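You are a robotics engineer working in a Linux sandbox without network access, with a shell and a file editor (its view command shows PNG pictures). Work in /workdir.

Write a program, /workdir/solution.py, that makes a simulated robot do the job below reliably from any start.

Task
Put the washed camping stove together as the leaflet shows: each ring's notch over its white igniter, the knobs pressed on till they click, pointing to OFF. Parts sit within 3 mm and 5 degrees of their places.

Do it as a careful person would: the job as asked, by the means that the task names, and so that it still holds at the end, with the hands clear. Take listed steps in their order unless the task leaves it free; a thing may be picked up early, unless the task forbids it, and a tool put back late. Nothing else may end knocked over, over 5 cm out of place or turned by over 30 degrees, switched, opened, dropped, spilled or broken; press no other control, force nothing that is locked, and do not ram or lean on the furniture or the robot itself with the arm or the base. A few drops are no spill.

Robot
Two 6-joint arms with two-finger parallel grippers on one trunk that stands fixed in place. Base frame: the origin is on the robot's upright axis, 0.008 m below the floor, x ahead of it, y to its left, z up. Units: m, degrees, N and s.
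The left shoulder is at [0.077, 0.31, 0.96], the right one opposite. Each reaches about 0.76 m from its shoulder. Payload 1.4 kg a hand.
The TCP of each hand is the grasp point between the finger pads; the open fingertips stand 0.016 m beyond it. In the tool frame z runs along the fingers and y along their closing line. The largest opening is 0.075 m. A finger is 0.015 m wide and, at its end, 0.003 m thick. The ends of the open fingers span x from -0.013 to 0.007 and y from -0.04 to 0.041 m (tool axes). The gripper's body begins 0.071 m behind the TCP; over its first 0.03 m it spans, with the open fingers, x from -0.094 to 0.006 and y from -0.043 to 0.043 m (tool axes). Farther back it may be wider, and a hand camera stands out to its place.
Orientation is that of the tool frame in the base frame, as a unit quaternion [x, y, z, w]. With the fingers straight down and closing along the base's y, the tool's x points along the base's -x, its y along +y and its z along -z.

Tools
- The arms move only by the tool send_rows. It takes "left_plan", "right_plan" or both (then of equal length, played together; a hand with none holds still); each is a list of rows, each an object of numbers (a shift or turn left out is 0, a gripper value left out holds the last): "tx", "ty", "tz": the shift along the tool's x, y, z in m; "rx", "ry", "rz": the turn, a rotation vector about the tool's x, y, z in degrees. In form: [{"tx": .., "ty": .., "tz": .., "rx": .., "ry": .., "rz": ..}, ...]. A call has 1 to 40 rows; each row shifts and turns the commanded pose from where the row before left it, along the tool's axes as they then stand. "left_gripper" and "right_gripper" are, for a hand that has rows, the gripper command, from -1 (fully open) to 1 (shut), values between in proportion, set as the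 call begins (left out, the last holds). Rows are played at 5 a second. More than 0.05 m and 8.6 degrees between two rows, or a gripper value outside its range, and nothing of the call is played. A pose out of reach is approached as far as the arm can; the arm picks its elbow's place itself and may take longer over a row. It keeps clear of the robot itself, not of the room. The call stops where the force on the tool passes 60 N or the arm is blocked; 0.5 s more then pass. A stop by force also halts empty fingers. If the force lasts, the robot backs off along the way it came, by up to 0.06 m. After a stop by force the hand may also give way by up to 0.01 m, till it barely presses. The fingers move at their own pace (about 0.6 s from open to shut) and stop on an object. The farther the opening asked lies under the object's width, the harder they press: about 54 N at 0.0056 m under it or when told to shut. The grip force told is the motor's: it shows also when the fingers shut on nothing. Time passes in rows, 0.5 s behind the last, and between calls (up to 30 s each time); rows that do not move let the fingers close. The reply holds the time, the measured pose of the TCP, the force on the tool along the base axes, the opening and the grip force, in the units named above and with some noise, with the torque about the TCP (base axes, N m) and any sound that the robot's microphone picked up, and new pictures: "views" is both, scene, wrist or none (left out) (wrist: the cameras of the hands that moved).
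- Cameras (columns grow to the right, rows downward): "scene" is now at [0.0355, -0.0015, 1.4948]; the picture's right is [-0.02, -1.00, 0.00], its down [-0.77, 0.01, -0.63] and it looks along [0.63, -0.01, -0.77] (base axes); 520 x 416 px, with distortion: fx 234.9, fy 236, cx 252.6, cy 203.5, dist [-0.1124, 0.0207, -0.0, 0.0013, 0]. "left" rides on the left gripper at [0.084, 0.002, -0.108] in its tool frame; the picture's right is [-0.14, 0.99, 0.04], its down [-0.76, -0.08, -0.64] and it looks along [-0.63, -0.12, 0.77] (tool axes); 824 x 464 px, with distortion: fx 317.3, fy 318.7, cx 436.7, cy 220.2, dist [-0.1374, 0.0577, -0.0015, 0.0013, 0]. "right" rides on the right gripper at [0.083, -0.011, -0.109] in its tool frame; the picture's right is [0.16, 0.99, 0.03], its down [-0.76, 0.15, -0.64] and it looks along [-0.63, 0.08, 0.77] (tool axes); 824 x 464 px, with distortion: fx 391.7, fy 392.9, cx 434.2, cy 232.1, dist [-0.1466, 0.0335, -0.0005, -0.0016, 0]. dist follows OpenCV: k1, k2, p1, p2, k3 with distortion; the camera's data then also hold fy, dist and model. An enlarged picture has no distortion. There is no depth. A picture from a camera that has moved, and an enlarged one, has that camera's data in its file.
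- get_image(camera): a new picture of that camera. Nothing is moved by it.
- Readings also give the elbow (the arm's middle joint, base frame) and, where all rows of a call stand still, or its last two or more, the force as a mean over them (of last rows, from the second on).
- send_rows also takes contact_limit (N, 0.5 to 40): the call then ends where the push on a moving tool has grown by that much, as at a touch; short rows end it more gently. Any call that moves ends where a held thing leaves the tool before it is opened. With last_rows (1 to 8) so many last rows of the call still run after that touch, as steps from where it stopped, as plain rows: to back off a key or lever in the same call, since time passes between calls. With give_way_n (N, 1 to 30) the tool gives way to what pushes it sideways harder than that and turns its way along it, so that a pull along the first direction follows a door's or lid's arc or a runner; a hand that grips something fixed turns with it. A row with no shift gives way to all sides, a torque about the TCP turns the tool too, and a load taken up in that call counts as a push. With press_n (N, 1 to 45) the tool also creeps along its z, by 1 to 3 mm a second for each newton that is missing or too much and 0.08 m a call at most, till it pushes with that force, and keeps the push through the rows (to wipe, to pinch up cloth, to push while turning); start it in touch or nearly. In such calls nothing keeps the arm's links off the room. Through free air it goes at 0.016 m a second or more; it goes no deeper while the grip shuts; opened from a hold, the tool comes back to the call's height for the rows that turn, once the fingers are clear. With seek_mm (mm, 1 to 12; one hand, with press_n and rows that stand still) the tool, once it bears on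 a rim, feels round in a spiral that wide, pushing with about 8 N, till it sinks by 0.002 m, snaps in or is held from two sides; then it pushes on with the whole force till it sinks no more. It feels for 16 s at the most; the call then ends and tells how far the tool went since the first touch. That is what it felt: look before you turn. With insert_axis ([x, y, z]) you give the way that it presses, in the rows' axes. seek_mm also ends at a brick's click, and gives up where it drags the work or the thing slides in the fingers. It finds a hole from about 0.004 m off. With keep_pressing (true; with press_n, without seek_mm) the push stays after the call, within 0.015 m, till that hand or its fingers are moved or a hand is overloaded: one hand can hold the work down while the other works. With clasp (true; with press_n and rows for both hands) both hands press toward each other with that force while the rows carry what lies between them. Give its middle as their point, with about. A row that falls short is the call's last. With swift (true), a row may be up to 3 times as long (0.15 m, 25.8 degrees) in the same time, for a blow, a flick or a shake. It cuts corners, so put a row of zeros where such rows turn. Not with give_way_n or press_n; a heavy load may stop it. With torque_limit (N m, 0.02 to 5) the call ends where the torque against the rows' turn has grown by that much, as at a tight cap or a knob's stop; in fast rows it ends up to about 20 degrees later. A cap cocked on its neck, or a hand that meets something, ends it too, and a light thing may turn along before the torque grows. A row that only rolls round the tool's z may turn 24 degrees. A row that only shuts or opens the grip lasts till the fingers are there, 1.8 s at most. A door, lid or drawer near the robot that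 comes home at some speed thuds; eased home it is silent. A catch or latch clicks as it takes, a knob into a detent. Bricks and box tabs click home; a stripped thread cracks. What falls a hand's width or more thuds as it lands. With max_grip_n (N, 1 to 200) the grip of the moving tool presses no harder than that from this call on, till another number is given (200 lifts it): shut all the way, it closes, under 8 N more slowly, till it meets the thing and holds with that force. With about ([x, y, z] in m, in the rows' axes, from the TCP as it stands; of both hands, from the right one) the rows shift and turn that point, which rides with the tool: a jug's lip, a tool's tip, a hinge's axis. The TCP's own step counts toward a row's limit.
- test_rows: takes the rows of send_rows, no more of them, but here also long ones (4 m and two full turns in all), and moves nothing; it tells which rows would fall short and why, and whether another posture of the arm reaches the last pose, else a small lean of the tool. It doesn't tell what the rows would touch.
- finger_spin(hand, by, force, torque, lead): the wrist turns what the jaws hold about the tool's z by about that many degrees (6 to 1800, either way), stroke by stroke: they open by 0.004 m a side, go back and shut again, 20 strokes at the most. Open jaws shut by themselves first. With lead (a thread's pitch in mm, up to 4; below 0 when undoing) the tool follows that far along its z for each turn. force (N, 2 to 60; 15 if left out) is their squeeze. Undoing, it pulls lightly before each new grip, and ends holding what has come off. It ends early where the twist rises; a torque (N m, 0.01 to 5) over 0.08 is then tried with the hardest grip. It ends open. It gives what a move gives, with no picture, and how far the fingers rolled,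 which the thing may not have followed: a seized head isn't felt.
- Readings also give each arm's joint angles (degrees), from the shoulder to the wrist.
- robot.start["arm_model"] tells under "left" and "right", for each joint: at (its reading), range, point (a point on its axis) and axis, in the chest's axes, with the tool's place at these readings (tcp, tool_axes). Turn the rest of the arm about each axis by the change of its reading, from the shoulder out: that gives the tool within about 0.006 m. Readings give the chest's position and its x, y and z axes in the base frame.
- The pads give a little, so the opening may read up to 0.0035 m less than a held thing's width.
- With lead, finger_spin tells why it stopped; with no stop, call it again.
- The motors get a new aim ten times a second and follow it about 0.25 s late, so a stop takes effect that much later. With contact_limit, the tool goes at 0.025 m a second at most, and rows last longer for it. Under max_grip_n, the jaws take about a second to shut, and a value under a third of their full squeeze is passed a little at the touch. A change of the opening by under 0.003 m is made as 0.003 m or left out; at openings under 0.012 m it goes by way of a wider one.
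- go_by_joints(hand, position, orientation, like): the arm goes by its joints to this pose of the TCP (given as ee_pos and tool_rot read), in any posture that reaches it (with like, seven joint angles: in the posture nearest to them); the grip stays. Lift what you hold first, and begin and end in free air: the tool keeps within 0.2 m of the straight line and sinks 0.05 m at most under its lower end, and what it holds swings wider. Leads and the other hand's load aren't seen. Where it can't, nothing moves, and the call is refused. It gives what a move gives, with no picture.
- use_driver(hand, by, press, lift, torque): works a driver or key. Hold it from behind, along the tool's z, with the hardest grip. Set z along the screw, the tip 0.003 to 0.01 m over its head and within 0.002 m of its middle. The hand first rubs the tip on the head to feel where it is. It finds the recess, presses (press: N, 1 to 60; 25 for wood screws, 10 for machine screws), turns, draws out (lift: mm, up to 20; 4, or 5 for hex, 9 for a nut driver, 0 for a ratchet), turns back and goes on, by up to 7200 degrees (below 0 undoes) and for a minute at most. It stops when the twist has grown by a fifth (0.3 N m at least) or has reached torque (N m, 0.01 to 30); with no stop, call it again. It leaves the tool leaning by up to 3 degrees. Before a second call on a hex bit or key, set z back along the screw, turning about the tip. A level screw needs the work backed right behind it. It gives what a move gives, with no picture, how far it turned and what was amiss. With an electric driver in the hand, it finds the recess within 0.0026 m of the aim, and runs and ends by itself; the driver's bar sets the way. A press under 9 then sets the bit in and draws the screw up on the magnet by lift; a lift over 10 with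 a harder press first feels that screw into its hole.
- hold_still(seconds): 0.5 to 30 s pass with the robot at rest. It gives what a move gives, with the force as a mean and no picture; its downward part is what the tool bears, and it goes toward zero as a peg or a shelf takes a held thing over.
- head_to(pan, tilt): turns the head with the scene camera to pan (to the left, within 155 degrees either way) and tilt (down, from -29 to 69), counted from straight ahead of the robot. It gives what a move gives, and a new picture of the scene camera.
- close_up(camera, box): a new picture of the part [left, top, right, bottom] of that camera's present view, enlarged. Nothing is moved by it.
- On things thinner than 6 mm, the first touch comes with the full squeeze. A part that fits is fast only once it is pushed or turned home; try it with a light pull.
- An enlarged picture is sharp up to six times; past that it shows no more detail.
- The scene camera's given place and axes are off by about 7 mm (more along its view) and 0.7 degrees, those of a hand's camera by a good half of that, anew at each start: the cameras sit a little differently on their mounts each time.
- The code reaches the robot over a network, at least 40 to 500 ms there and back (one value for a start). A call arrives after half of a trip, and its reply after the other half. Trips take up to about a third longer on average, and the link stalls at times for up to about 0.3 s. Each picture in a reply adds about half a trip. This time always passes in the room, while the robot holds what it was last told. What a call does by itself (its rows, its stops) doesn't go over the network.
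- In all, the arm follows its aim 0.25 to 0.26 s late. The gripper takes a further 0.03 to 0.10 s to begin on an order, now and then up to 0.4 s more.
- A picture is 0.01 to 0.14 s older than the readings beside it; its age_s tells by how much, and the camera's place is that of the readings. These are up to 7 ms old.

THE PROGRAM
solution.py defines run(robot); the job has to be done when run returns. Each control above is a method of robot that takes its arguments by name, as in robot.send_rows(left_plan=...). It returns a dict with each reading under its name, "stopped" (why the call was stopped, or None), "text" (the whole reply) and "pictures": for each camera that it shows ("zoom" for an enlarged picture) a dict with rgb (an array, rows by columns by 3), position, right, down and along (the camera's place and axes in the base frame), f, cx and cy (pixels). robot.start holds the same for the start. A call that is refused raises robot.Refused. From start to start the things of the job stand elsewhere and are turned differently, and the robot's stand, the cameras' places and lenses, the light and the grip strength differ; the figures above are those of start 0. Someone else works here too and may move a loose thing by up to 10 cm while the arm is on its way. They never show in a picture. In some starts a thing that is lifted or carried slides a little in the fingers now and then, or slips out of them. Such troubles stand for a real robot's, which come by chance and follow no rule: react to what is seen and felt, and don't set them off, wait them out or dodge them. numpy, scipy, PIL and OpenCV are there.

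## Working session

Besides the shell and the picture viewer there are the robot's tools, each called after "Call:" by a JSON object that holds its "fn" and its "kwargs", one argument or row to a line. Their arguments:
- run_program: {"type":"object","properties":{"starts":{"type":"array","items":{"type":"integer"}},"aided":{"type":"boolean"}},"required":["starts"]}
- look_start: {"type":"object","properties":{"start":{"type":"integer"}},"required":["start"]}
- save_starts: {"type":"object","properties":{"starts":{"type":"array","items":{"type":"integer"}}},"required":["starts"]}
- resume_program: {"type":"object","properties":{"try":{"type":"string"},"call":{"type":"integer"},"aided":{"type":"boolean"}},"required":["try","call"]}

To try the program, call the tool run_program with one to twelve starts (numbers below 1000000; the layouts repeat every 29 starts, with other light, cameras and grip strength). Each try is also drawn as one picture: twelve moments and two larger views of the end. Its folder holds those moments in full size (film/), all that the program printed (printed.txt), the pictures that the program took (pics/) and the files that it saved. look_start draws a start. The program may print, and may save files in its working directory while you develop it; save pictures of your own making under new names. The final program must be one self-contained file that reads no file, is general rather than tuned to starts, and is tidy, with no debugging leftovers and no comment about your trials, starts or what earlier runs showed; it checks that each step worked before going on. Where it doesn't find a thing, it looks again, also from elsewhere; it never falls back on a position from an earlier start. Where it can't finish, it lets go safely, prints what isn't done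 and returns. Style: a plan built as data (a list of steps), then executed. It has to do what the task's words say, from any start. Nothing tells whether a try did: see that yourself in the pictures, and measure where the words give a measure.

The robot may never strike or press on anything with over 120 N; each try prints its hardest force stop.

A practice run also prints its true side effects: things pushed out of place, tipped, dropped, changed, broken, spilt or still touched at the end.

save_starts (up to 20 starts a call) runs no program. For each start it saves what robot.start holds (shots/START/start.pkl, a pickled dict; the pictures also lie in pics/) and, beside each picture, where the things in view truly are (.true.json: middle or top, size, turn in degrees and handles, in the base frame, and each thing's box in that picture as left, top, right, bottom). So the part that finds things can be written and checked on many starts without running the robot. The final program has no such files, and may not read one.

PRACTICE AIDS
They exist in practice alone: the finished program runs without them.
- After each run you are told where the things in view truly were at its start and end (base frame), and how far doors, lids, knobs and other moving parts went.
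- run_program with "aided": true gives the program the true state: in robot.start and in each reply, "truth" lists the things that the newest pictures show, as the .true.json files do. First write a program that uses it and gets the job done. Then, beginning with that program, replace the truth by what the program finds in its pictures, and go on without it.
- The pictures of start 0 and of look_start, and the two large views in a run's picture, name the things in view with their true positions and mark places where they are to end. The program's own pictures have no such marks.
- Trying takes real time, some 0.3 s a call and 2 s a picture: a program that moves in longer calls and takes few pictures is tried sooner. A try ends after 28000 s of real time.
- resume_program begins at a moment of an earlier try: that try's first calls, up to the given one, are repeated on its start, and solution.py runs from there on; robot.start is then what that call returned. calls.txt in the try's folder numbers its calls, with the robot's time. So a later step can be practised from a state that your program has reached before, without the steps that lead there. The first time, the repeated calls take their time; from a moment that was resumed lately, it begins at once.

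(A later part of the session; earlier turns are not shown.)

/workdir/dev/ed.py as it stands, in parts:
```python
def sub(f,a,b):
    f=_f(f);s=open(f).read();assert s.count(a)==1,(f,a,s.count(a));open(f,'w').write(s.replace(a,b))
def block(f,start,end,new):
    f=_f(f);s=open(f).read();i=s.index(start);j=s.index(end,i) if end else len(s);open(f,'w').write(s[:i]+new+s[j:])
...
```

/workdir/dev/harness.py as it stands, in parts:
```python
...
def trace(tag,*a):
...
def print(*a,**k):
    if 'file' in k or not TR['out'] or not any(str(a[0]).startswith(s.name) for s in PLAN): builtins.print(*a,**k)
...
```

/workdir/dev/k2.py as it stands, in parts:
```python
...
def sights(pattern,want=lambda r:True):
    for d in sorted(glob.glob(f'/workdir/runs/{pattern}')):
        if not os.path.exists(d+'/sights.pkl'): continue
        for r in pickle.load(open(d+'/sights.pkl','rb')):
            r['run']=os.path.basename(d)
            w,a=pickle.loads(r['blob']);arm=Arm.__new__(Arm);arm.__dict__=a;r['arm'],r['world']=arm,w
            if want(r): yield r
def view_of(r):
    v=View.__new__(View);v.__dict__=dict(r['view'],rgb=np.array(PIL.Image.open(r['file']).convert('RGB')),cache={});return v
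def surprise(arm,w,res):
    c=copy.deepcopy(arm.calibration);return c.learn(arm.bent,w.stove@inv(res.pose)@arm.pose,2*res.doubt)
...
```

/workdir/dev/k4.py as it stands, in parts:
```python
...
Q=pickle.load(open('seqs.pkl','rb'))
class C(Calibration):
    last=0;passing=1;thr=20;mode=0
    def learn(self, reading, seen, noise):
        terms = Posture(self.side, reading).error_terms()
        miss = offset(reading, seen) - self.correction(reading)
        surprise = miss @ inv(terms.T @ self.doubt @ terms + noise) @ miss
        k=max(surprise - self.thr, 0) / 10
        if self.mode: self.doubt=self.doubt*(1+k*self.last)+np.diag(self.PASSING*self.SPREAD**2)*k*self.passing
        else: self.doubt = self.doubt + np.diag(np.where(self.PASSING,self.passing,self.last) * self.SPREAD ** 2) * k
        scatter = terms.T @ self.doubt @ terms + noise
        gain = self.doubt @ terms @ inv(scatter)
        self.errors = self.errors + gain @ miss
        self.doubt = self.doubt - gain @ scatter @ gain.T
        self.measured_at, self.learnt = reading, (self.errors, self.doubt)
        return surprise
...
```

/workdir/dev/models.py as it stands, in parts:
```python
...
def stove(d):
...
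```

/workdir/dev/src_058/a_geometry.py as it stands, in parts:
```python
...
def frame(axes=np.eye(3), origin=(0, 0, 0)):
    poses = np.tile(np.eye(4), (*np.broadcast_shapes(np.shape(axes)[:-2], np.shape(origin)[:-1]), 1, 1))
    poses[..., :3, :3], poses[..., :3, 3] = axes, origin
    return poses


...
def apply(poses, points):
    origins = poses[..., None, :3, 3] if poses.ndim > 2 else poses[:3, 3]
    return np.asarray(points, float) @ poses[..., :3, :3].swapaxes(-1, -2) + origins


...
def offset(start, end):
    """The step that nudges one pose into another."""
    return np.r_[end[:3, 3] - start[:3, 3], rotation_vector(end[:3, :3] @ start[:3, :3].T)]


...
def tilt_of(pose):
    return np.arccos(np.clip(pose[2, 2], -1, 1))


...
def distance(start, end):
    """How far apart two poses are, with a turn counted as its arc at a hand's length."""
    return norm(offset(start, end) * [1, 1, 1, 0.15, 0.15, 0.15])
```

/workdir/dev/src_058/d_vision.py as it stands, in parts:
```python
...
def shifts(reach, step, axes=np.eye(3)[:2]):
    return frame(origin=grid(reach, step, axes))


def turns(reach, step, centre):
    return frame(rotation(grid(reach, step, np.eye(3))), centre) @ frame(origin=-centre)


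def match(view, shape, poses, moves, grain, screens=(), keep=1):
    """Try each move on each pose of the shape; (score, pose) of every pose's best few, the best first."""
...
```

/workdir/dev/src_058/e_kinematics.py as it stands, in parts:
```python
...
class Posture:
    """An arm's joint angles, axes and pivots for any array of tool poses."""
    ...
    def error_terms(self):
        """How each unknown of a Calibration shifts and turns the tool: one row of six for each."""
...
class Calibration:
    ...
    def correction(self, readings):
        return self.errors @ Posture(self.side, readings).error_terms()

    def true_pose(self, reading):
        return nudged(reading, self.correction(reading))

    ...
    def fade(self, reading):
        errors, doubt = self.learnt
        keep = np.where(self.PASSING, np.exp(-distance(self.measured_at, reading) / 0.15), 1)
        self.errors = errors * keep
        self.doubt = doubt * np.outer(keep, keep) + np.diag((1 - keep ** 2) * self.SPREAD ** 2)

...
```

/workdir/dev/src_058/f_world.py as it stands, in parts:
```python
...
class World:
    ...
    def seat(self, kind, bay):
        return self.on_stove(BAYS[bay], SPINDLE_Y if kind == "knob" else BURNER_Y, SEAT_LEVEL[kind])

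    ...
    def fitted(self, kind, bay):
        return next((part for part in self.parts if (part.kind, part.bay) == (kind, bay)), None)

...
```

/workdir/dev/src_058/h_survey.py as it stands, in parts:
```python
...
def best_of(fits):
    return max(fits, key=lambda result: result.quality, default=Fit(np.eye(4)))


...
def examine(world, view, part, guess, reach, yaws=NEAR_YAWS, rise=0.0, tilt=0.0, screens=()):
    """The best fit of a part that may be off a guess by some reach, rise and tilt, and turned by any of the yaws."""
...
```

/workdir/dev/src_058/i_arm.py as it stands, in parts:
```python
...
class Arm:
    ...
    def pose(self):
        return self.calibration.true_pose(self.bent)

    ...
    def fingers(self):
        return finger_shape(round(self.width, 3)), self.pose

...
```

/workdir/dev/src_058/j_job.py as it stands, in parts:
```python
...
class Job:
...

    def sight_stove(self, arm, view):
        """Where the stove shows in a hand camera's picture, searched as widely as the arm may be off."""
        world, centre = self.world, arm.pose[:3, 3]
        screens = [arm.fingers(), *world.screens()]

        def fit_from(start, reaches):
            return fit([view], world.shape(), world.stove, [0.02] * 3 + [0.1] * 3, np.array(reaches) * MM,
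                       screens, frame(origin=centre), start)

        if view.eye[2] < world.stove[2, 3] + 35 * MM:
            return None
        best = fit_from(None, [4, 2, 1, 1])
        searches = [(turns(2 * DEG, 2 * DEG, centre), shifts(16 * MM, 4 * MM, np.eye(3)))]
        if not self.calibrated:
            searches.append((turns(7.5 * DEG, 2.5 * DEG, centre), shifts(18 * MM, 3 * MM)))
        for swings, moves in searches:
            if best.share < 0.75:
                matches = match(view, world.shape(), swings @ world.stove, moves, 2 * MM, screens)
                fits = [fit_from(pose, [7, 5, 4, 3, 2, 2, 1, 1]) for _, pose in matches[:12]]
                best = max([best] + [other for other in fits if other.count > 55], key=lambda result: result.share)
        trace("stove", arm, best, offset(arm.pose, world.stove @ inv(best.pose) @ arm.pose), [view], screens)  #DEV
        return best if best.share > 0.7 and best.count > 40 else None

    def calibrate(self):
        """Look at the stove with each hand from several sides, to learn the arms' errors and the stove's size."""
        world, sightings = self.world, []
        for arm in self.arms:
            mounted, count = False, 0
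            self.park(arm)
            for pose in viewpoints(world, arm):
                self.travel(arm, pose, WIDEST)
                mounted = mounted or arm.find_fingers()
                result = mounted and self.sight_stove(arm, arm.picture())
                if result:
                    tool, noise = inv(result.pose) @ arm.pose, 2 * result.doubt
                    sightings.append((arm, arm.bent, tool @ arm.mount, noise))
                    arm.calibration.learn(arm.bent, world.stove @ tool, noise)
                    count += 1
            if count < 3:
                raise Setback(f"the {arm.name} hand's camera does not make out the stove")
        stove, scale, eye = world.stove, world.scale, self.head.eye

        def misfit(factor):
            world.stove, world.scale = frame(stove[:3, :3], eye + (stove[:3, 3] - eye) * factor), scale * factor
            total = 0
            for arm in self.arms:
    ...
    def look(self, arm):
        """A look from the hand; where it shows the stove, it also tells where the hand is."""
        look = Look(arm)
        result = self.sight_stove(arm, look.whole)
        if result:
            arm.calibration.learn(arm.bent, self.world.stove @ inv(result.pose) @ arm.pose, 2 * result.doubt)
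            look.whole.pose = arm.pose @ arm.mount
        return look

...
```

```bash
cd /workdir/dev && cat > k8.py <<'E'
from k4 import *
L=pickle.load(open('/workdir/runs/058_start142/log.pkl','rb'));last=None;lc=None
for i,(n,k,o) in enumerate(L):
    for t in o.get('truth') or []:
        if t['name']=='camping stove' and (t['centre'],t['yaw'])!=last: last=(t['centre'],t['yaw']);print(i,last,t['size'])
key=('058_start142',1);c=C(1)
for n,cal,bent,seen,noise,q,cnt,load in Q[key]:
    c.fade(bent);m=offset(c.true_pose(bent),seen);s=c.learn(bent,seen,noise)
    j=max(k for k in range(n) if L[k][0]=='send_rows');a=np.array(L[j][2]['left_joint angles'])
    if n<25 or s>30 or n in(95,265): print(n,bent[:3,3],a,(Posture(1,bent).angles/DEG).round().astype(int),'inn',fmt(m),round(s))
E
python k8.py; grep -E "^(3[0-9]|4[0-9]|5[0-2])   :" ../runs/058_start142/trace.txt | cut -c1-100
```

```text
0 ([0.63, 0.214, 0.769], -85.0) [0.479, 0.262, 0.075]
12 [0.49 0.1  0.97] [25.3 38.8  0.  55.4 65.6 90.2  0.4] [-25  39  56  65   0   0] inn (1.2 19.0 -10.6 1.4 7.2 0.3) 12
14 [0.44 0.48 0.93] [-32.6  19.4   0.   95.6  44.1  58.6 -65.3] [ 33  19  96  44 -31  65] inn (11.9 -7.8 -5.0 -1.9 -0.6 0.1) 15
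16 [0.42 0.3  0.95] [  1.8  -7.2   0.  126.1  19.3  92.6   0.1] [ -2  -7 126  19   3   0] inn (3.3 -0.9 0.5 0.1 -0.3 0.0) 6
18 [0.52 0.32 0.97] [ -2.8  30.1   0.   68.8  62.6  75.3 -56.5] [  3  30  69  63 -15  56] inn (-0.2 2.0 0.6 -0.1 0.1 0.1) 7
20 [0.51 0.28 0.91] [ 10.2  23.7   0.   96.5  35.1 122.6  57.9] [-10  24  96  35  33 -58] inn (1.4 -0.9 0.4 -0.0 0.1 -0.1) 4
22 [0.45 0.1  0.94] [ 28.2  11.1   0.  109.1  18.4  94.    2.4] [-28  11 109  18   4  -2] inn (4.1 1.1 0.1 0.1 -0.1 0.0) 18
95 [0.45 0.03 0.8 ] [ 30.7  35.9   0.  104.9   6.8  68.5 -40. ] [-31  36 105   7 -21  40] inn (-0.2 -0.3 -0.2 -0.1 0.1 0.2) 4
98 [0.63 0.37 0.87] [ -4.5  46.1   0.   72.4  20.4 101.1  12.1] [  4  46  73  20  11 -12] inn (-11.3 -0.4 -3.6 0.1 0.7 -0.1) 157
107 [0.64 0.37 0.85] [ -4.8  49.6   0.   70.4  19.5 100.9  12.4] [  5  50  70  20  11 -12] inn (-3.2 0.3 -0.6 0.0 0.1 0.1) 51
242 [0.66 0.05 0.87] [22.6 55.1  0.  62.  10.5 89.6 -2.1] [-23  55  62  10   0   2] inn (-10.6 1.6 -4.4 0.3 0.6 -0.0) 149
246 [0.67 0.05 0.86] [22.2 58.8  0.  58.6 10.3 89.6 -2. ] [-22  59  59  10   0   2] inn (-3.8 -0.5 -1.4 0.1 0.1 0.1) 78
265 [0.6  0.08 0.89] [22.6 46.1  0.  67.2 25.  90.3 -1.9] [-22  46  67  25   0   2] inn (0.9 -0.1 -0.3 -0.0 -0.0 0.0) 3
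291 [0.65 0.21 0.88] [ 9.1 44.7  0.  77.4  9.7 90.5 -1.7] [-9 45 77 10  1  2] inn (-8.3 -0.5 -2.3 0.1 0.4 -0.1) 101
340 [0.65 0.21 0.88] [ 9.1 49.2  0.  65.  23.  92.  -1.1] [-9 49 65 23  2  1] inn (-3.4 0.3 -0.6 0.1 0.3 0.0) 62
345 [0.66 0.21 0.86] [ 9.1 52.7  0.  64.2 21.4 91.5 -1.5] [-9 53 64 21  1  2] inn (-3.0 -0.2 -0.5 0.0 0.1 0.0) 34
393 [0.66 0.05 0.89] [22.9 53.6  0.  62.4  9.  90.  -2.2] [-23  53  63   9   0   2] inn (-10.4 0.1 -3.0 0.3 0.6 0.1) 60
399 [0.66 0.05 0.86] [22.3 57.3  0.  60.8  9.3 89.5 -2.7] [-22  57  61   9   0   3] inn (-6.4 1.5 0.5 0.1 -0.1 0.1) 57
479 [0.64 0.37 0.89] [-6.5 45.   0.  71.6 20.  91.5 -2.2] [ 6 45 72 20  1  2] inn (-6.9 0.1 -0.8 0.1 0.4 0.1) 67
527 [0.37 0.61 0.83] [-51.4  29.1   0.  107.4  19.9  60.8 -64.6] [ 52  29 107  20 -29  65] inn (1.7 -0.2 -1.0 0.1 0.1 -0.1) 77
529 [0.62 0.21 0.9 ] [ 11.9  41.8   0.   73.8  23.3 101.6  13.6] [-12  42  74  23  12 -14] inn (-4.4 -0.6 -0.6 -0.0 0.3 -0.1) 33
785 [0.54 0.2  0.86] [12.4 45.6  0.  67.6 49.2 94.8 16.1] [-12  46  68  49   5 -16] inn (-5.6 -0.6 -0.6 0.2 0.2 -0.1) 51
795 [0.55 0.2  0.84] [12.1 48.6  0.  66.1 48.3 94.8 16.2] [-12  49  66  48   5 -16] inn (-1.9 1.1 -0.6 0.1 0.0 0.2) 38
51   : support [0.65 0.62 0.73] None truth-est [-2.6 -2.1  0.5] yaw 0.3 tilt 0/0.2
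51   : support [ 0.78 -0.12  0.73] None truth-est [0.2 3.1 0.4] yaw 0.6 tilt 0/0.2
51   : support [0.42 0.58 0.73] None truth-est [-1.2 -2.9  0.6] yaw 0.6 tilt 0/0.1
51   : small cap [0.42 0.33 0.73] None truth-est [-0.3 -1.8  0.4] yaw 0.0 tilt 0/0.1
51   : medium cap [ 0.59 -0.28  0.73] None truth-est [1.5 3.3 0.4] yaw 0.0 tilt 0/0.1
51   : large cap [0.44 0.12 0.73] None truth-est [ 0.7 -0.4  0.4] yaw 0.0 tilt 0/0.1
51   : knob [0.46 0.23 0.73] None truth-est [ 0.  -0.7  0.3] yaw 0.7 tilt 0/0.0
51   : knob [0.42 0.39 0.73] None truth-est [-0.3 -2.2  0.3] yaw 0.1 tilt 0/0.0
51   : knob [ 0.58 -0.15  0.73] None truth-est [1.  2.  0.3] yaw 0.2 tilt 0/0.0
51   : small ring [ 0.45 -0.03  0.73] None truth-est [1.8 1.  0.3] yaw 0.2 tilt 0/0.0
51   : medium ring [0.43 0.03 0.73] None truth-est [1.1 0.3 0.3] yaw 0.1 tilt 0/0.0
51   : large ring [ 0.47 -0.17  0.73] None truth-est [2.4 0.9 0.3] yaw 0.1 tilt 0/0.0
```

```bash
cd /workdir/dev && cat > k9.py <<'E'
from k2 import *
def lined(r):
    a,w=r['arm'],r['world']
    return a.load and min(norm((a.pose@a.hold-w.seat(a.load.kind,b))[:3,3]) for b in range(3))<.022
if __name__=='__main__':
  D={}
  for r in sights('05[28]*',lined):
    a=r['arm'];res=r['result'];D.setdefault(a.load.kind,[]).append((res.count if res else 0,res.quality if res else 0,round(180-tilt_of(a.pose)/DEG),r['run'][9:],r['n'],a.name[0]))
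  for k,L in D.items():
    L=[l for l in L if l[3]!='121' or l[0]];L.sort();print(k,len(L),np.percentile([l[0] for l in L],[5,25,50]),np.percentile([l[1] for l in L if l[1]],[0,5,25,50]));print('  ',*[f'{l[0]}/{l[1]:.2f}/{l[2]}{l[5]}/{l[3]}:{l[4]}' for l in L[:14]])
E
python k9.py; cat ../src/b_shape.py
```

```text
ring 160 [  0.  139.  173.5] [0.65 0.7  0.78 0.83]
   0/0.00/45l/148:176 0/0.00/47l/142:259 0/0.00/50l/58:254 0/0.00/50r/65:130 0/0.00/51l/120:152 0/0.00/51l/174:351 0/0.00/51r/79:178 0/0.00/51r/81:95 0/0.00/52l/62:126 0/0.00/54l/119:180 0/0.00/55l/148:225 0/0.00/55l/50:173 0/0.00/56r/137:132 0/0.00/56r/137:135
cap 163 [ 50.1 131.5 157. ] [0.63 0.75 0.81 0.84]
   0/0.00/52l/62:411 0/0.00/54l/119:483 0/0.00/54l/148:555 0/0.00/56l/137:407 0/0.00/56l/137:410 0/0.00/58l/137:418 0/0.00/60l/50:394 0/0.00/62l/50:403 50/0.87/54l/119:478 51/0.86/42l/60:397 55/0.87/48l/119:470 56/0.87/40l/60:382 57/0.85/45l/121:424 63/0.84/45l/121:395
support 174 [ 0.  60.  76.5] [0.59 0.7  0.79 0.83]
   0/0.00/20l/126:546 0/0.00/38r/125:537 0/0.00/45l/60:584 0/0.00/46l/119:585 0/0.00/46l/148:644 0/0.00/46l/69:534 0/0.00/55l/142:588 0/0.00/56l/120:557 0/0.00/56l/59:508 0/0.00/56r/60:700 0/0.00/57r/119:706 0/0.00/57r/60:673 0/0.00/57l/67:505 0/0.00/58l/117:609
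knob 142 [60.05 78.25 89.5 ] [0.69 0.71 0.79 0.83]
   49/0.77/33l/148:940 51/0.75/34l/148:953 55/0.75/34l/119:901 55/0.86/14l/60:882 58/0.74/27l/133:966 58/0.76/33l/119:884 60/0.72/27l/133:955 60/0.83/15l/60:876 61/0.85/15l/60:895 61/0.87/21r/58:658 62/0.90/15r/79:881 62/0.90/15r/79:883 62/0.91/15r/79:893 63/0.82/10r/71:737
# ---------------------------------------------------------------- shapes

DARK, SHADED, LIGHT = 0.0, 0.5, 1.0


class Shape:
    """A thing as the cameras see it: convex blocks, and short edges between faces of known tone.

    It is drawn in millimetres at nominal size and stored in metres. Each edge row holds its
    middle, its run, the normals of the faces on its left and right, and their two tones.
    """

    def __init__(self, tint=(0.75, 0.25, 0.0)):
        self.tints, self.is_toned = (tint,), True    # the mixes of red, green and blue in which it is looked for
        self.edges = np.zeros((0, 14))
        self.faces = []                  # the planes of each block
        self.balls = np.zeros((0, 4))    # and a ball round it

    def add_edges(self, starts, ends, normals, tones, pieces=1):
        run = (ends - starts) / pieces * MM
        left, right = (np.broadcast_to(normal, starts.shape) for normal in normals)
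        for piece in range(pieces):
            rows = np.c_[starts * MM + run * (piece + 0.5), run, left, right,
                         np.tile(tones, (len(starts), 1))]
            self.edges = np.r_[self.edges, rows]

    def add_mark(self, outline, tone=DARK, pieces=1, sides=slice(None)):
        """A flat patch of colour; the outline runs anticlockwise as seen from outside."""
        normal = unit(np.cross(outline[1] - outline[0], outline[2] - outline[1]))
        self.add_edges(outline[sides], np.roll(outline, -1, 0)[sides], (normal, normal),
                       (tone, DARK if tone == LIGHT else LIGHT), pieces)

    def add_block(self, corners):
        middle = corners.mean(0)
        self.balls = np.r_[self.balls, [np.r_[middle, norm(corners - middle, axis=1).max()] * MM]]
        self.faces.append(np.unique(ConvexHull(corners * MM).equations.round(6), axis=0))

    def add_loft(self, outlines, tones=DARK, pieces=(1, 2), solid=True):
        """A body through a stack of outlines; tones are those of its foot, each band and its top."""
        stack = np.array(outlines, float)
        ahead = np.roll(stack, -1, 1)
        axis = np.tile(unit(stack[-1].mean(0) - stack[0].mean(0)), (1, stack.shape[1], 1))
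        normals = np.r_[-axis, unit(np.cross((ahead - stack)[:-1], np.diff(stack, axis=0))), axis]
        tones = np.broadcast_to(tones, len(normals))
        for i, outline in enumerate(stack):
            self.add_edges(outline, ahead[i], normals[[i + 1, i]], tones[[i + 1, i]], pieces[0])
            if i:
                self.add_edges(stack[i - 1], outline, (np.roll(normals[i], 1, 0), normals[i]),
                               tones[[i, i]], pieces[1])
        if solid:
            self.add_block(stack.reshape(-1, 3))

    def add_turned(self, profile, tones=DARK, middle=(0, 0), corners=32):
        self.add_loft([level(circle(radius, corners, middle), z) for radius, z in profile], tones)

    def scaled(self, scale):
        shape = copy.copy(self)
        shape.edges = np.c_[self.edges[:, :6] * scale, self.edges[:, 6:]]
        shape.balls = self.balls * scale
        shape.faces = [faces * [1, 1, 1, scale] for faces in self.faces]
        return shape

    def untoned(self):
        """The shape with just its outlines and creases, of which either side may show darker."""
        shape, flatness = copy.copy(self), dot(self.edges[:, 6:9], self.edges[:, 9:12])
        shape.edges = np.c_[self.edges[:, :12], np.outer(flatness < 0.6, [DARK, SHADED])][flatness < 0.9999]
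        shape.tints, shape.is_toned = ((0.3, 0.3, 0.4), (0.6, 0.0, -0.6)), False
        return shape

    def evidence(self, slopes):
        """How much the rises of its tints toward an edge's light side speak for the edge."""
        return slopes[..., 0] if self.is_toned else 1.4 * norm(slopes, axis=-1)    # creases are faint

    def hides(self, points, eye, margin):
        """Which points lie behind this shape, grown by a margin, as seen from the eye."""
        hidden = np.zeros(len(points), bool)
        rays = eye - points
        sights = eye - self.balls[:, :3]
        passing = dot(sights, sights) - (unit(rays) @ sights.T) ** 2 < (self.balls[:, 3] + 2 * abs(margin)) ** 2
        for block in np.flatnonzero(passing.any(0)):
            near, faces = np.flatnonzero(passing[:, block]), self.faces[block]
            rate = rays[near] @ faces[:, :3].T + 1e-12
            cross = (margin - faces[:, 3] - points[near] @ faces[:, :3].T) / rate
            enter = np.where(rate < 0, cross, 0).max(1, initial=0)
            leave = np.where(rate > 0, cross, 1).min(1, initial=1)
            hidden[near[enter < leave]] = True
        return hidden

    def seen_from(self, eye):
        """The edges that show from the eye, and for each +1 if its left is the darker side, else -1."""
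        sight = unit(eye - self.edges[:, :3])
        facing = np.c_[dot(sight, self.edges[:, 6:9]), dot(sight, self.edges[:, 9:12])] > 0
        left, right = np.where(facing, self.edges[:, 12:], LIGHT).T
        shown = np.flatnonzero(left != right)
        # A toned outline is lost in front of the same shape as well as behind it.
        start = np.where(facing[shown].all(1) | (not self.is_toned), 0.5 * MM, -0.3)[:, None]
        shown = shown[~self.hides(self.edges[shown, :3] + sight[shown] * start, eye, -0.05 * MM)]
        return shown, np.sign(right - left)[shown]
```

```bash
cd /workdir/dev && cat > k10.py <<'E'
from k9 import *
D={}
for r in sights('05[28]*',lambda r:lined(r) and r['arm'].load.kind in('cap','support') and tilt_of(r['arm'].pose)<142*DEG):
    a,w,res=r['arm'],r['world'],r['result'];v=view_of(r)
    bay=min(range(3),key=lambda b:norm((a.pose@a.hold-w.seat('cap',b))[:2,3]));mark=w.fitted(KINDS[KINDS.index(a.load.kind)-1],bay)
    if not mark: continue
    f=examine(w,v,mark,mark.pose,10*MM,rise=6*MM,screens=[a.fingers()])
    d=(f.pose-mark.pose)[:3,3]*1e3;h=(a.pose@a.hold-w.seat(a.load.kind,bay))[2,3]*1e3
    if h<4: continue
    if res: D.setdefault(a.load.kind,[]).append([*(f.pose-res.pose@inv(w.stove)@mark.pose)[:3,3]*1e3,f.quality,f.count])
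    else: print(r['run'],r['n'],a.load,round(180-tilt_of(a.pose)/DEG),round(h),fmt(f),d.round(1))
for k,A in D.items(): print(k,len(A));print(np.percentile(A,[0,10,50,90,100],axis=0).round(2))
E
python k10.py
```

```text
0 notch 97 [sh 0.93 q 0.85 n 26] [sh 0.55 q 0.31 n 21]
052_start50 394 small cap 60 8 [sh 0.93 q 0.85 n 26] [1.1 0.5 0.1]
0 notch -51 [sh 0.94 q 0.79 n 67] [sh 0.70 q 0.51 n 53]
0 notch -17 [sh 0.82 q 0.67 n 55] [sh 0.74 q 0.57 n 49]
0 notch -14 [sh 0.84 q 0.70 n 64] [sh 0.71 q 0.59 n 58]
0 notch 23 [sh 0.81 q 0.69 n 55] [sh 0.76 q 0.64 n 51]
0 notch -22 [sh 0.80 q 0.72 n 58] [sh 0.76 q 0.65 n 56]
0 notch -18 [sh 0.95 q 0.83 n 73] [sh 0.87 q 0.75 n 66]
052_start67 505 support 57 14 [sh 0.50 q 0.33 n 9] [ 8.8  1.3 -3.8]
052_start67 516 support 67 17 [sh 0.84 q 0.72 n 10] [ 6.1 -0.2  0.8]
0 notch -15 [sh 0.84 q 0.73 n 58] [sh 0.74 q 0.64 n 51]
0 notch 19 [sh 0.90 q 0.76 n 57] [sh 0.74 q 0.65 n 46]
0 notch -12 [sh 0.92 q 0.81 n 68] [sh 0.80 q 0.69 n 61]
052_start79 632 support 60 12 [sh 0.67 q 0.54 n 14] [ 3.3  0.3 -1.3]
0 notch -13 [sh 0.84 q 0.69 n 62] [sh 0.76 q 0.61 n 56]
0 notch -20 [sh 0.98 q 0.85 n 48] [sh 0.85 q 0.73 n 43]
0 notch -14 [sh 0.81 q 0.67 n 67] [sh 0.72 q 0.60 n 59]
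058_start121 589 support 55 9 [sh 0.74 q 0.47 n 32] [9.5 3.1 2.5]
058_start121 686 support 50 9 [sh 0.84 q 0.57 n 37] [9.7 2.7 4.1]
058_start121 735 support 51 9 [sh 0.82 q 0.59 n 35] [8.7 2.2 3.6]
058_start121 780 support 50 12 [sh 0.83 q 0.56 n 37] [10.3  1.4  3.4]
058_start121 824 support 49 11 [sh 0.79 q 0.56 n 34] [9.8 1.3 3.7]
058_start121 870 support 51 9 [sh 0.80 q 0.56 n 35] [9.6 1.1 3.5]
058_start121 913 support 50 9 [sh 0.88 q 0.64 n 37] [9.6 1.5 3.6]
058_start121 959 support 56 8 [sh 0.74 q 0.47 n 32] [10.1  1.9  2.5]
058_start121 1002 support 50 9 [sh 0.87 q 0.62 n 37] [9.5 1.7 3.4]
058_start121 1050 support 55 10 [sh 0.75 q 0.46 n 32] [9.5 0.5 2.2]
058_start121 1122 support 50 9 [sh 0.81 q 0.57 n 35] [10.   1.2  3.2]
058_start121 1169 support 55 9 [sh 0.62 q 0.40 n 28] [10.3  1.3  2.2]
0 notch -20 [sh 0.98 q 0.81 n 53] [sh 0.82 q 0.68 n 45]
058_start122 585 support 64 12 [sh 0.84 q 0.72 n 19] [ 2.2 -0.7  0.7]
058_start126 496 support 60 9 [sh 0.50 q 0.28 n 20] [8.4 3.7 6.2]
0 notch 10 [sh 0.86 q 0.74 n 55] [sh 0.75 q 0.61 n 52]
0 notch -176 [sh 0.69 q 0.59 n 52] [sh 0.57 q 0.47 n 48]
058_start137 407 small cap 56 10 [sh 0.69 q 0.59 n 52] [ 0.6 -0.2  0.5]
0 notch -153 [sh 0.64 q 0.54 n 48] [sh 0.56 q 0.45 n 48]
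058_start137 410 small cap 56 10 [sh 0.64 q 0.54 n 48] [ 0.1 -0.7  1. ]
058_start137 671 support 59 8 [sh 0.66 q 0.55 n 8] [ 8.7  1.5 -0.6]
0 notch -21 [sh 0.88 q 0.78 n 59] [sh 0.47 q 0.31 n 32]
058_start142 655 support 60 6 [sh 0.65 q 0.57 n 14] [ 9.1  1.5 -1.8]
058_start142 671 support 61 6 [sh 0.62 q 0.55 n 16] [ 4.8  0.7 -1. ]
0 notch -15 [sh 0.98 q 0.85 n 54] [sh 0.86 q 0.74 n 48]
0 notch -9 [sh 0.71 q 0.60 n 59] [sh 0.38 q 0.25 n 31]
0 notch 106 [sh 0.84 q 0.68 n 66] [sh 0.66 q 0.52 n 58]
cap 53
[[-2.61 -0.81 -0.    0.6  48.  ]
 [-0.32 -0.68  0.07  0.67 55.  ]
 [ 0.42 -0.02  0.26  0.77 67.  ]
 [ 1.06  0.47  0.49  0.85 80.  ]
 [ 1.29  1.22  0.92  0.87 89.  ]]
support 56
[[-15.81  -2.82  -3.74   0.24   9.  ]
 [ -7.54  -1.8   -2.3    0.35  12.  ]
 [  4.5   -0.45  -0.99   0.52  19.  ]
 [  9.62   1.03   0.42   0.65  29.5 ]
 [ 11.42   3.88   5.14   0.81  34.  ]]
```

```bash
cd /workdir/dev && cat > k11.py <<'E'
from k9 import *
TR['out']=open(os.devnull,'w')
def composite(w,kinds):
    s=copy.copy(w.shape())
    for p in w.parts:
        if p.bay is not None:
            T=inv(w.stove)@w.seat(p.kind,p.bay);o=w.shape(p);R=T[:3,:3]
            if p.kind in kinds: s.edges=np.r_[s.edges,np.c_[apply(T,o.edges[:,:3]),(o.edges[:,3:12].reshape(-1,3)@R.T).reshape(-1,9),o.edges[:,12:]]]
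            s.balls=np.r_[s.balls,np.c_[apply(T,o.balls[:,:3]),o.balls[:,3]]];s.faces=s.faces+[f@inv(T) for f in o.faces]
    return s
def near(w,a,v,kinds):
    shape=composite(w,kinds);centre=a.pose[:3,3];screens=[a.fingers()]+[(w.shape(p),p.pose) for p in w.parts if p.bay is None]
    def fit_from(start,reaches): return fit([v],shape,w.stove,[.006]*3+[.01]*3,np.array(reaches)*MM,screens,frame(origin=centre),start)
    M=match(v,shape,[w.stove],shifts(12*MM,2*MM,np.eye(3)),1*MM,screens,keep=4)
    F=[fit_from(None,[4,2,1,1])]+[fit_from(p,[3,2,1,1]) for _,p in M]
    return max(F,key=lambda f:f.quality*f.count**.5)
if __name__=='__main__':
  D={}
  for r in sights('05[28]*',lambda r:lined(r) and r['arm'].load.kind in('support',) and tilt_of(r['arm'].pose)<142*DEG):
    a,w,res=r['arm'],r['world'],r['result'];v=view_of(r)
    bay=min(range(3),key=lambda b:norm((a.pose@a.hold-w.seat('cap',b))[:2,3]));S=w.seat(a.load.kind,bay);h=(a.pose@a.hold-S)[2,3]*1e3
    if h<4: continue
    o=[]
    for kinds in [(),('ring',),('ring','cap','support')]:
        f=near(w,a,v,kinds);d=(f.pose@inv(w.stove)@S-S)[:3,3]*1e3;o+=[fmt(f),d.round(1)]
        if res: D.setdefault(kinds,[]).append([*(f.pose@inv(w.stove)@S-res.pose@inv(w.stove)@S)[:3,3]*1e3,f.quality,f.count])
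    if not res: print(r['run'][9:],r['n'],round(180-tilt_of(a.pose)/DEG),*o)
  for k,A in D.items(): print(k,len(A));print(np.percentile(A,[0,10,50,90,100],axis=0).round(2))
E
python k11.py | sed 's/  */ /g'
```

```text
67 505 57 [sh 0.68 q 0.58 n 84] [0.2 0.4 0.5] [sh 0.75 q 0.65 n 158] [0.2 0.3 0.5] [sh 0.65 q 0.56 n 242] [0.2 0.3 0.7]
67 516 67 [sh 0.91 q 0.70 n 62] [-0.1 -0.3 0.4] [sh 0.72 q 0.60 n 124] [0.4 0. 0.4] [sh 0.72 q 0.62 n 194] [0.5 0. 0.6]
79 632 60 [sh 0.88 q 0.70 n 81] [ 1. 0.4 -0.3] [sh 0.87 q 0.75 n 168] [ 0.7 0.7 -0.3] [sh 0.74 q 0.65 n 311] [0.7 0.4 0.1]
121 589 55 [sh 0.97 q 0.82 n 43] [5. 1.1 2.8] [sh 0.79 q 0.70 n 85] [5.3 2.1 2.8] [sh 0.65 q 0.56 n 154] [5.4 2.3 2.7]
121 686 50 [sh 1.00 q 0.86 n 44] [7.4 1.5 4.1] [sh 0.78 q 0.69 n 74] [8. 2.4 4. ] [sh 0.68 q 0.60 n 154] [7.6 2.4 4.1]
121 735 51 [sh 1.00 q 0.83 n 44] [7.5 1.6 3.5] [sh 0.79 q 0.68 n 75] [7.9 2.4 3.4] [sh 0.69 q 0.59 n 156] [7.3 1.7 3.6]
121 780 50 [sh 0.99 q 0.83 n 43] [8.1 0.6 3.8] [sh 0.79 q 0.66 n 74] [8.5 0.8 3.6] [sh 0.72 q 0.60 n 161] [8.4 0.8 3.7]
121 824 49 [sh 1.00 q 0.86 n 45] [8.2 0.7 3.8] [sh 0.76 q 0.67 n 71] [8.6 1.5 3.7] [sh 0.73 q 0.61 n 164] [8.2 0.8 3.8]
121 870 51 [sh 1.00 q 0.85 n 41] [7.7 0.3 3.7] [sh 0.75 q 0.65 n 69] [8.8 1.3 3.4] [sh 0.70 q 0.59 n 155] [7.9 0.6 3.6]
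121 913 50 [sh 1.00 q 0.86 n 40] [7.6 0.6 3.8] [sh 0.75 q 0.66 n 68] [8.7 1.6 3.6] [sh 0.69 q 0.60 n 153] [7.8 1.1 3.7]
121 959 56 [sh 1.00 q 0.84 n 43] [5.8 0. 2.8] [sh 0.81 q 0.72 n 85] [5.4 0.8 2.8] [sh 0.66 q 0.57 n 156] [5.7 1.1 2.8]
121 1002 50 [sh 1.00 q 0.84 n 38] [7.8 0.9 3.4] [sh 0.77 q 0.67 n 68] [8.9 1.9 3.3] [sh 0.72 q 0.60 n 155] [8.1 1.2 3.5]
121 1050 55 [sh 1.00 q 0.85 n 54] [ 6.5 -0.2 2.4] [sh 0.81 q 0.72 n 90] [6.6 0.7 2.3] [sh 0.66 q 0.54 n 159] [6.4 0. 2.4]
121 1122 50 [sh 1.00 q 0.85 n 39] [8. 0.4 3.4] [sh 0.75 q 0.62 n 66] [9.8 1.5 3. ] [sh 0.69 q 0.58 n 153] [7.9 0.6 3.4]
121 1169 55 [sh 1.00 q 0.86 n 43] [ 6.4 -0.3 2.7] [sh 0.80 q 0.72 n 78] [6.5 0.5 2.6] [sh 0.65 q 0.56 n 152] [6.3 0.5 2.7]
122 585 64 [sh 0.76 q 0.59 n 65] [-0.1 -0. 0.1] [sh 0.72 q 0.61 n 136] [ 0.6 -0.3 0.1] [sh 0.75 q 0.65 n 186] [ 0.6 -0.3 0.3]
126 496 60 [sh 0.89 q 0.70 n 74] [ 0.3 0.4 -0.1] [sh 0.81 q 0.66 n 122] [ 0.3 0.2 -0.1] [sh 0.70 q 0.59 n 196] [-0.2 0.2 -0.1]
137 671 59 [sh 0.87 q 0.71 n 97] [ 0.5 0.8 -0.3] [sh 0.84 q 0.73 n 186] [-0.1 0.8 -0.2] [sh 0.79 q 0.72 n 336] [-0.1 0.8 -0.1]
142 655 60 [sh 0.93 q 0.78 n 74] [ 1.3 -1.3 -0.3] [sh 0.88 q 0.76 n 135] [ 0.3 -1.9 -0. ] [sh 0.74 q 0.66 n 201] [ 0.5 -1.7 -0. ]
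142 671 61 [sh 0.88 q 0.75 n 72] [ 1.1 0.2 -0. ] [sh 0.87 q 0.77 n 135] [ 0.1 -0.4 0.1] [sh 0.76 q 0.68 n 205] [ 0.2 -0.3 0.1]
() 56
[[ -0.43 -0.04 -0.09 0.61 52. ]
 [ -0.06 -0.02 -0.04 0.71 66.5 ]
 [ -0. 0. -0. 0.81 83.5 ]
 [ 0.06 0.04 0.01 0.86 132.5 ]
 [ 0.2 0.26 0.16 0.88 157. ]]
('ring',) 56
[[ -1.51 -0.71 -0.73 0.62 92. ]
 [ -0.87 -0.36 -0.09 0.66 101.5 ]
 [ -0.04 -0.03 0.05 0.74 134. ]
 [ 0.41 0.49 0.39 0.82 174. ]
 [ 2.24 1.07 0.55 0.85 202. ]]
('ring', 'cap', 'support') 56
[[ -1.89 -0.62 -0.16 0.51 132. ]
 [ -0.97 -0.39 -0.05 0.59 166. ]
 [ -0.28 -0.01 0.25 0.65 210.5 ]
 [ 0.34 0.44 0.52 0.73 304. ]
 [ 0.87 1.13 0.8 0.79 336. ]]
```

```bash
cd /workdir/dev && cat > k12.py <<'E'
from k2 import *
def composite(w,load):
    s=copy.copy(w.shape())
    for p in w.parts:
        if p is not load:
            T=inv(w.stove)@p.pose;o=w.shape(p)
            s.balls=np.r_[s.balls,np.c_[apply(T,o.balls[:,:3]),o.balls[:,3]]];s.faces=s.faces+[f@inv(T) for f in o.faces]
    return s
def cands(w,a,v):
    shape=composite(w,a.load);centre=a.pose[:3,3];screens=[a.fingers()]+([(w.shape(a.load),a.pose@a.hold)] if a.load else [])
    def fit_from(start,reaches): return fit([v],shape,w.stove,[.01]*3+[.015]*3,np.array(reaches)*MM,screens,frame(origin=centre),start)
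    F=[fit_from(None,[4,2,1,1])]
    if F[0].share<.8:
        M=match(v,shape,turns(2*DEG,2*DEG,centre)@w.stove,shifts(16*MM,4*MM,np.eye(3)),2*MM,screens)
        F+=[fit_from(p,[7,5,4,3,2,2,1,1]) for _,p in M[:12]]
        M=match(v,shape,[w.stove],shifts(12*MM,2*MM,np.eye(3)),1*MM,screens,keep=3)
        G=[fit_from(p,[3,2,1,1]) for _,p in M]
    else: G=[]
    return F[0],F[1:],G
if __name__=='__main__':
  out=[]
  for r in sights(sys.argv[1],lambda r:r['calibrated']):
    a,w=r['arm'],r['world'];v=view_of(r)
    if v.eye[2]<w.stove[2,3]+.02: continue
    r['cands']=cands(w,a,v);r['eye']=v.eye[2]-w.stove[2,3];del r['blob'];out.append(r)
  pickle.dump(out,open(sys.argv[2],'wb'))
E
time (python k12.py '052*' c52.pkl & python k12.py '058*' c58.pkl; wait)
cat > k13.py <<'E'
from k12 import *
R=pickle.load(open('c52.pkl','rb'))+pickle.load(open('c58.pkl','rb'))
A=[]
for r in R:
    a,w=r['arm'],r['world'];f,F,G=r['cands']
    b=max([f]+[x for x in F+G if x.count>25],key=lambda x:x.quality)
    if b.count<12: continue
    s=surprise(a,w,b);src='local' if b is f else 'wide' if any(b is x for x in F) else 'fine'
    A.append((b.quality,b.count,s,r['eye'],bool(r['result'])))
    if s>40 and b.quality>.52 and r['run'][9:] not in('142',) and not(r['run'][9:] in('121','122') and r['n']>700): print(r['run'][9:],r['n'],str(a.load)[-4:],round(r['eye']*1e3),src,fmt(b),round(s),fmt(offset(a.pose,w.stove@inv(b.pose)@a.pose)),'old' if r['result'] else '',round(max([x.quality for x in F],default=0),2),round(max([x.quality for x in G],default=0),2))
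A=np.array(A);print(len(A),A[:,4].sum(),((A[:,0]>.6)&(A[:,1]>25)&(A[:,3]>.035)).sum(),((A[:,0]>.6)&(A[:,1]>25)).sum(),((A[:,0]<.6)&(A[:,4]>0)).sum())
E
python k13.py
```

```text
58 716 None 62 wide [sh 0.75 q 0.59 n 27] 560 (6.2 -1.6 -8.8 -0.1 2.3 0.7)  0.59 0.48
62 714 None 78 wide [sh 0.72 q 0.59 n 28] 439 (10.2 -9.4 -15.4 0.2 0.9 0.2)  0.59 0.56
65 473 port 90 local [sh 0.89 q 0.73 n 89] 68 (8.0 1.5 1.0 -0.1 0.2 0.7) old 0 0
65 475 port 100 local [sh 0.96 q 0.87 n 87] 96 (5.5 2.7 -0.7 0.1 0.1 1.1) old 0 0
65 523 None 136 local [sh 0.96 q 0.85 n 123] 63 (3.7 1.2 -0.5 0.0 -0.0 0.7) old 0 0
65 691 knob 62 local [sh 0.92 q 0.73 n 54] 43 (1.2 -0.5 -2.1 0.1 0.1 -0.3) old 0 0
81 469 port 67 local [sh 0.94 q 0.77 n 107] 45 (-0.1 -0.1 1.0 -0.1 -0.1 -0.0) old 0 0
120 126 ring 37 local [sh 0.92 q 0.78 n 242] 60 (1.7 -1.7 -0.4 0.0 0.0 -0.3) old 0 0
121 677 port 96 wide [sh 0.99 q 0.87 n 44] 74 (-7.3 -2.7 -3.5 0.3 0.5 0.2)  0.87 0.87
121 686 port 60 wide [sh 1.00 q 0.86 n 44] 80 (-6.9 -1.7 -3.6 0.2 0.6 -0.0)  0.86 0.86
122 648 None 80 wide [sh 0.86 q 0.72 n 40] 456 (-1.7 -21.5 0.5 0.1 -0.4 0.3)  0.72 0.72
122 660 None 81 wide [sh 0.97 q 0.79 n 46] 365 (-8.9 -25.0 4.3 0.1 -1.7 0.4)  0.79 0.71
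122 672 None 81 wide [sh 0.98 q 0.79 n 47] 365 (-9.2 -24.4 4.7 -0.1 -1.8 0.4)  0.79 0.66
122 685 None 81 wide [sh 0.96 q 0.78 n 46] 370 (-8.8 -24.8 4.5 -0.0 -1.7 0.3)  0.78 0.68
122 698 None 82 wide [sh 0.96 q 0.78 n 45] 341 (-9.1 -24.4 4.4 -0.0 -1.6 0.3)  0.78 0.68
125 198 ring 85 local [sh 0.93 q 0.76 n 77] 43 (-0.1 -4.8 0.8 -0.0 0.2 -0.4) old 0 0
126 575 knob 83 wide [sh 0.98 q 0.83 n 55] 500 (-12.3 3.4 7.3 0.3 1.2 0.6) old 0.83 0.82
133 420 None 33 wide [sh 0.90 q 0.74 n 46] 236 (-26.2 -3.0 0.4 -1.4 -1.0 1.1)  0.74 0.68
148 733 port 155 wide [sh 0.92 q 0.81 n 69] 86 (-2.9 -8.4 -4.0 0.1 0.4 -0.5)  0.81 0.81
2283 1775.0 1958 2028 33
real	2m36.347s
user	5m0.844s
sys	0m3.587s
```

```bash
cd /workdir/dev && python - <<'E'
from ed import *
sub('b','''    def untoned(self):''','''    def amid(self, others):
        """The shape with the blocks of other shapes, at their poses in its frame, to hide some of it."""
        shape = copy.copy(self)
        for other, pose in others:
            shape.balls = np.r_[shape.balls, np.c_[apply(pose, other.balls[:, :3]), other.balls[:, 3]]]
            shape.faces = shape.faces + [faces @ inv(pose) for faces in other.faces]
        return shape

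    def untoned(self):''')
block('e','    def learn(self, reading',None,'''    def surprise(self, reading, seen, noise):
        """How unlikely a measured tool pose is: the square of its miss in standard deviations."""
        terms, miss = Posture(self.side, reading).error_terms(), offset(reading, seen) - self.correction(reading)
        return miss @ inv(terms.T @ self.doubt @ terms + noise) @ miss

    def learn(self, reading, seen, noise):
        """Take in one measured tool pose, an unlikely one as a passing error; returns how unlikely it was."""
        terms, surprise = Posture(self.side, reading).error_terms(), self.surprise(reading, seen, noise)
        self.doubt = self.doubt + np.diag(self.PASSING * self.SPREAD ** 2) * max(surprise - 20, 0) / 10
        scatter = terms.T @ self.doubt @ terms + noise
        gain = self.doubt @ terms @ inv(scatter)
        self.errors = self.errors + gain @ (offset(reading, seen) - self.correction(reading))
        self.doubt = self.doubt - gain @ scatter @ gain.T
        self.measured_at, self.learnt = reading, (self.errors, self.doubt)
        return surprise
''')
block('j','    def sight_stove(self','    def calibrate(self','''    def sighting(self, arm, result):
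        """What a fit of the stove tells of a hand: its reading, its true pose, and the doubt of that."""
        return arm.bent, self.world.stove @ inv(result.pose) @ arm.pose, 2 * result.doubt

    def sight_stove(self, arm, view):
        """Where the stove shows in a hand camera's picture, searched as widely as the arm may be off."""
        world, centre = self.world, arm.pose[:3, 3]
        others = [(world.shape(part), inv(world.stove) @ part.pose) for part in world.parts if part is not arm.load]
        shape, spread = world.shape().amid(others), [0.01] * 3 + [0.015 if self.calibrated else 0.1] * 3
        screens = [arm.fingers()] + ([(world.shape(arm.load), arm.pose @ arm.hold)] if arm.load else [])

        def fit_from(start, reaches):
            """A fit that is believed: the more it differs from what is expected, the better it has to be."""
            result = fit([view], shape, world.stove, spread, np.array(reaches) * MM, screens, frame(origin=centre), start)
            is_expected = self.calibrated and arm.calibration.surprise(*self.sighting(arm, result)) < 40
            is_plain = result.quality > 0.7 and result.count > 40
            return result if is_plain or is_expected and result.share > 0.7 and result.count > 25 else Fit(world.stove)

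        if view.eye[2] < world.stove[2, 3] + 35 * MM:
            return None
        best = fit_from(None, [4, 2, 1, 1])
        searches = [(turns(2 * DEG, 2 * DEG, centre), shifts(16 * MM, 4 * MM, np.eye(3)))]
        if not self.calibrated:
            searches.append((turns(7.5 * DEG, 2.5 * DEG, centre), shifts(18 * MM, 3 * MM)))
        for swings, moves in searches:
            if best.share < 0.8:
                matches = match(view, shape, swings @ world.stove, moves, 2 * MM, screens)
                best = best_of([best] + [fit_from(pose, [7, 5, 4, 3, 2, 2, 1, 1]) for _, pose in matches[:12]])
        trace("stove", arm, best, offset(arm.pose, world.stove @ inv(best.pose) @ arm.pose), [view], screens)  #DEV
        return best if best.count else None

''')
sub('j','''            arm.calibration.learn(arm.bent, self.world.stove @ inv(result.pose) @ arm.pose, 2 * result.doubt)
''','''            arm.calibration.learn(*self.sighting(arm, result))
''')
sub('j','''                    tool, noise = inv(result.pose) @ arm.pose, 2 * result.doubt
                    sightings.append((arm, arm.bent, tool @ arm.mount, noise))
                    arm.calibration.learn(arm.bent, world.stove @ tool, noise)
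''','''                    reading, seen, noise = self.sighting(arm, result)
                    sightings.append((arm, reading, inv(world.stove) @ seen @ arm.mount, noise))
                    arm.calibration.learn(reading, seen, noise)
''')
E
grep -n "def best_of" -A4 ../src/h_survey.py; grep -n "screens()" ../src/*.py
cat > k14.py <<'E'
# the new sight_stove with the filter in the loop
from k2 import *
TR['out']=open(os.devnull,'w');TR['pics']=False
cal={};N=[0,0,0,0];U=[]
for r in sights(sys.argv[1]):
    a,w=r['arm'],r['world'];j=Job.__new__(Job);j.world,j.calibrated=w,r['calibrated'];TR['job']=j;v=view_of(r)
    old=r['result'] and j.sighting(a,r['result'])[1]
    if r['calibrated']:
        a.calibration=cal.setdefault((r['run'],a.side),a.calibration);a.calibration.fade(a.bent);v.pose=a.pose@a.mount
    res=j.sight_stove(a,v);N[2*bool(r['result'])+bool(res)]+=1
    if not r['calibrated']:
        U.append((res.quality,res.count,distance(old,j.sighting(a,res)[1])*1e3 if r['result'] else 0) if res else (0,0,0));continue
    if res:
        o=offset(a.pose,j.sighting(a,res)[1]);b=a.pose;s=a.calibration.learn(*j.sighting(a,res))
        if (s>60 or res.count<=40 and distance(b,a.pose)>.003) and '142' not in r['run']: print(r['run'][9:],r['n'],a.load,fmt(res),round(s),fmt(o),'upd',fmt(offset(b,a.pose)))
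    elif r['result']: print('lost',r['run'][9:],r['n'],a.load,fmt(r['result']),fmt(offset(a.pose,old)))
print(N);print(np.percentile(U,[0,5,50,100],axis=0))
E
time (python k14.py '052*' >/tmp/a & python k14.py '058*' > /tmp/b; wait); cat /tmp/a /tmp/b
```

```text
145:def best_of(fits):
146-    return max(fits, key=lambda result: result.quality, default=Fit(np.eye(4)))
147-
148-
149-def contour_fits(world, view, part, poses, reach, screens, most=16):
../src/h_survey.py:104:                   np.array([6, 4, 2, 2]) * MM, world.screens())
../src/h_survey.py:285:    news[news > 0] *= np.where(in_sight(on_table, eye, world.screens(), 3 * MM), 1, 0.25)
65 473 support [sh 0.89 q 0.73 n 89] 68 (8.1 1.6 0.9 -0.1 0.2 0.7) upd (5.4 1.4 1.4 -0.1 -0.2 0.3)
65 475 support [sh 0.96 q 0.87 n 87] 87 (5.2 2.6 -0.4 0.1 0.0 1.0) upd (4.3 3.0 -0.4 -0.0 -0.1 0.7)
65 523 None [sh 0.96 q 0.85 n 123] 62 (3.7 1.2 -0.5 0.0 0.0 0.7) upd (3.1 1.5 -0.3 -0.1 -0.1 0.5)
lost 69 107 None [sh 0.71 q 0.54 n 63] (-9.8 -7.0 2.9 -0.2 0.3 -1.2)
[358, 90, 2, 1033]
[[  0.     0.     0.  ]
 [  0.76 215.     0.  ]
 [  0.86 290.5    0.01]
 [  0.92 388.     5.89]]
120 126 medium ring [sh 0.92 q 0.78 n 242] 61 (1.7 -1.7 -0.4 0.0 0.0 -0.3) upd (1.6 -1.7 -0.3 0.0 0.0 -0.3)
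lost 122 54 None [sh 0.73 q 0.53 n 67] (-6.7 7.3 1.3 -0.6 -0.1 -2.9)
lost 142 527 support [sh 0.79 q 0.66 n 119] (1.7 -0.2 -1.1 0.1 0.1 -0.1)
148 733 support [sh 0.92 q 0.81 n 69] 87 (-3.0 -8.4 -4.0 0.1 0.4 -0.5) upd (-2.5 -8.1 -3.7 -0.1 0.5 -0.5)
[416, 156, 2, 1026]
[[  0.72 155.     0.  ]
 [  0.79 216.15   0.  ]
 [  0.85 286.     0.01]
 [  0.92 375.     3.94]]
real	3m20.651s
user	6m26.657s
sys	0m7.845s
```

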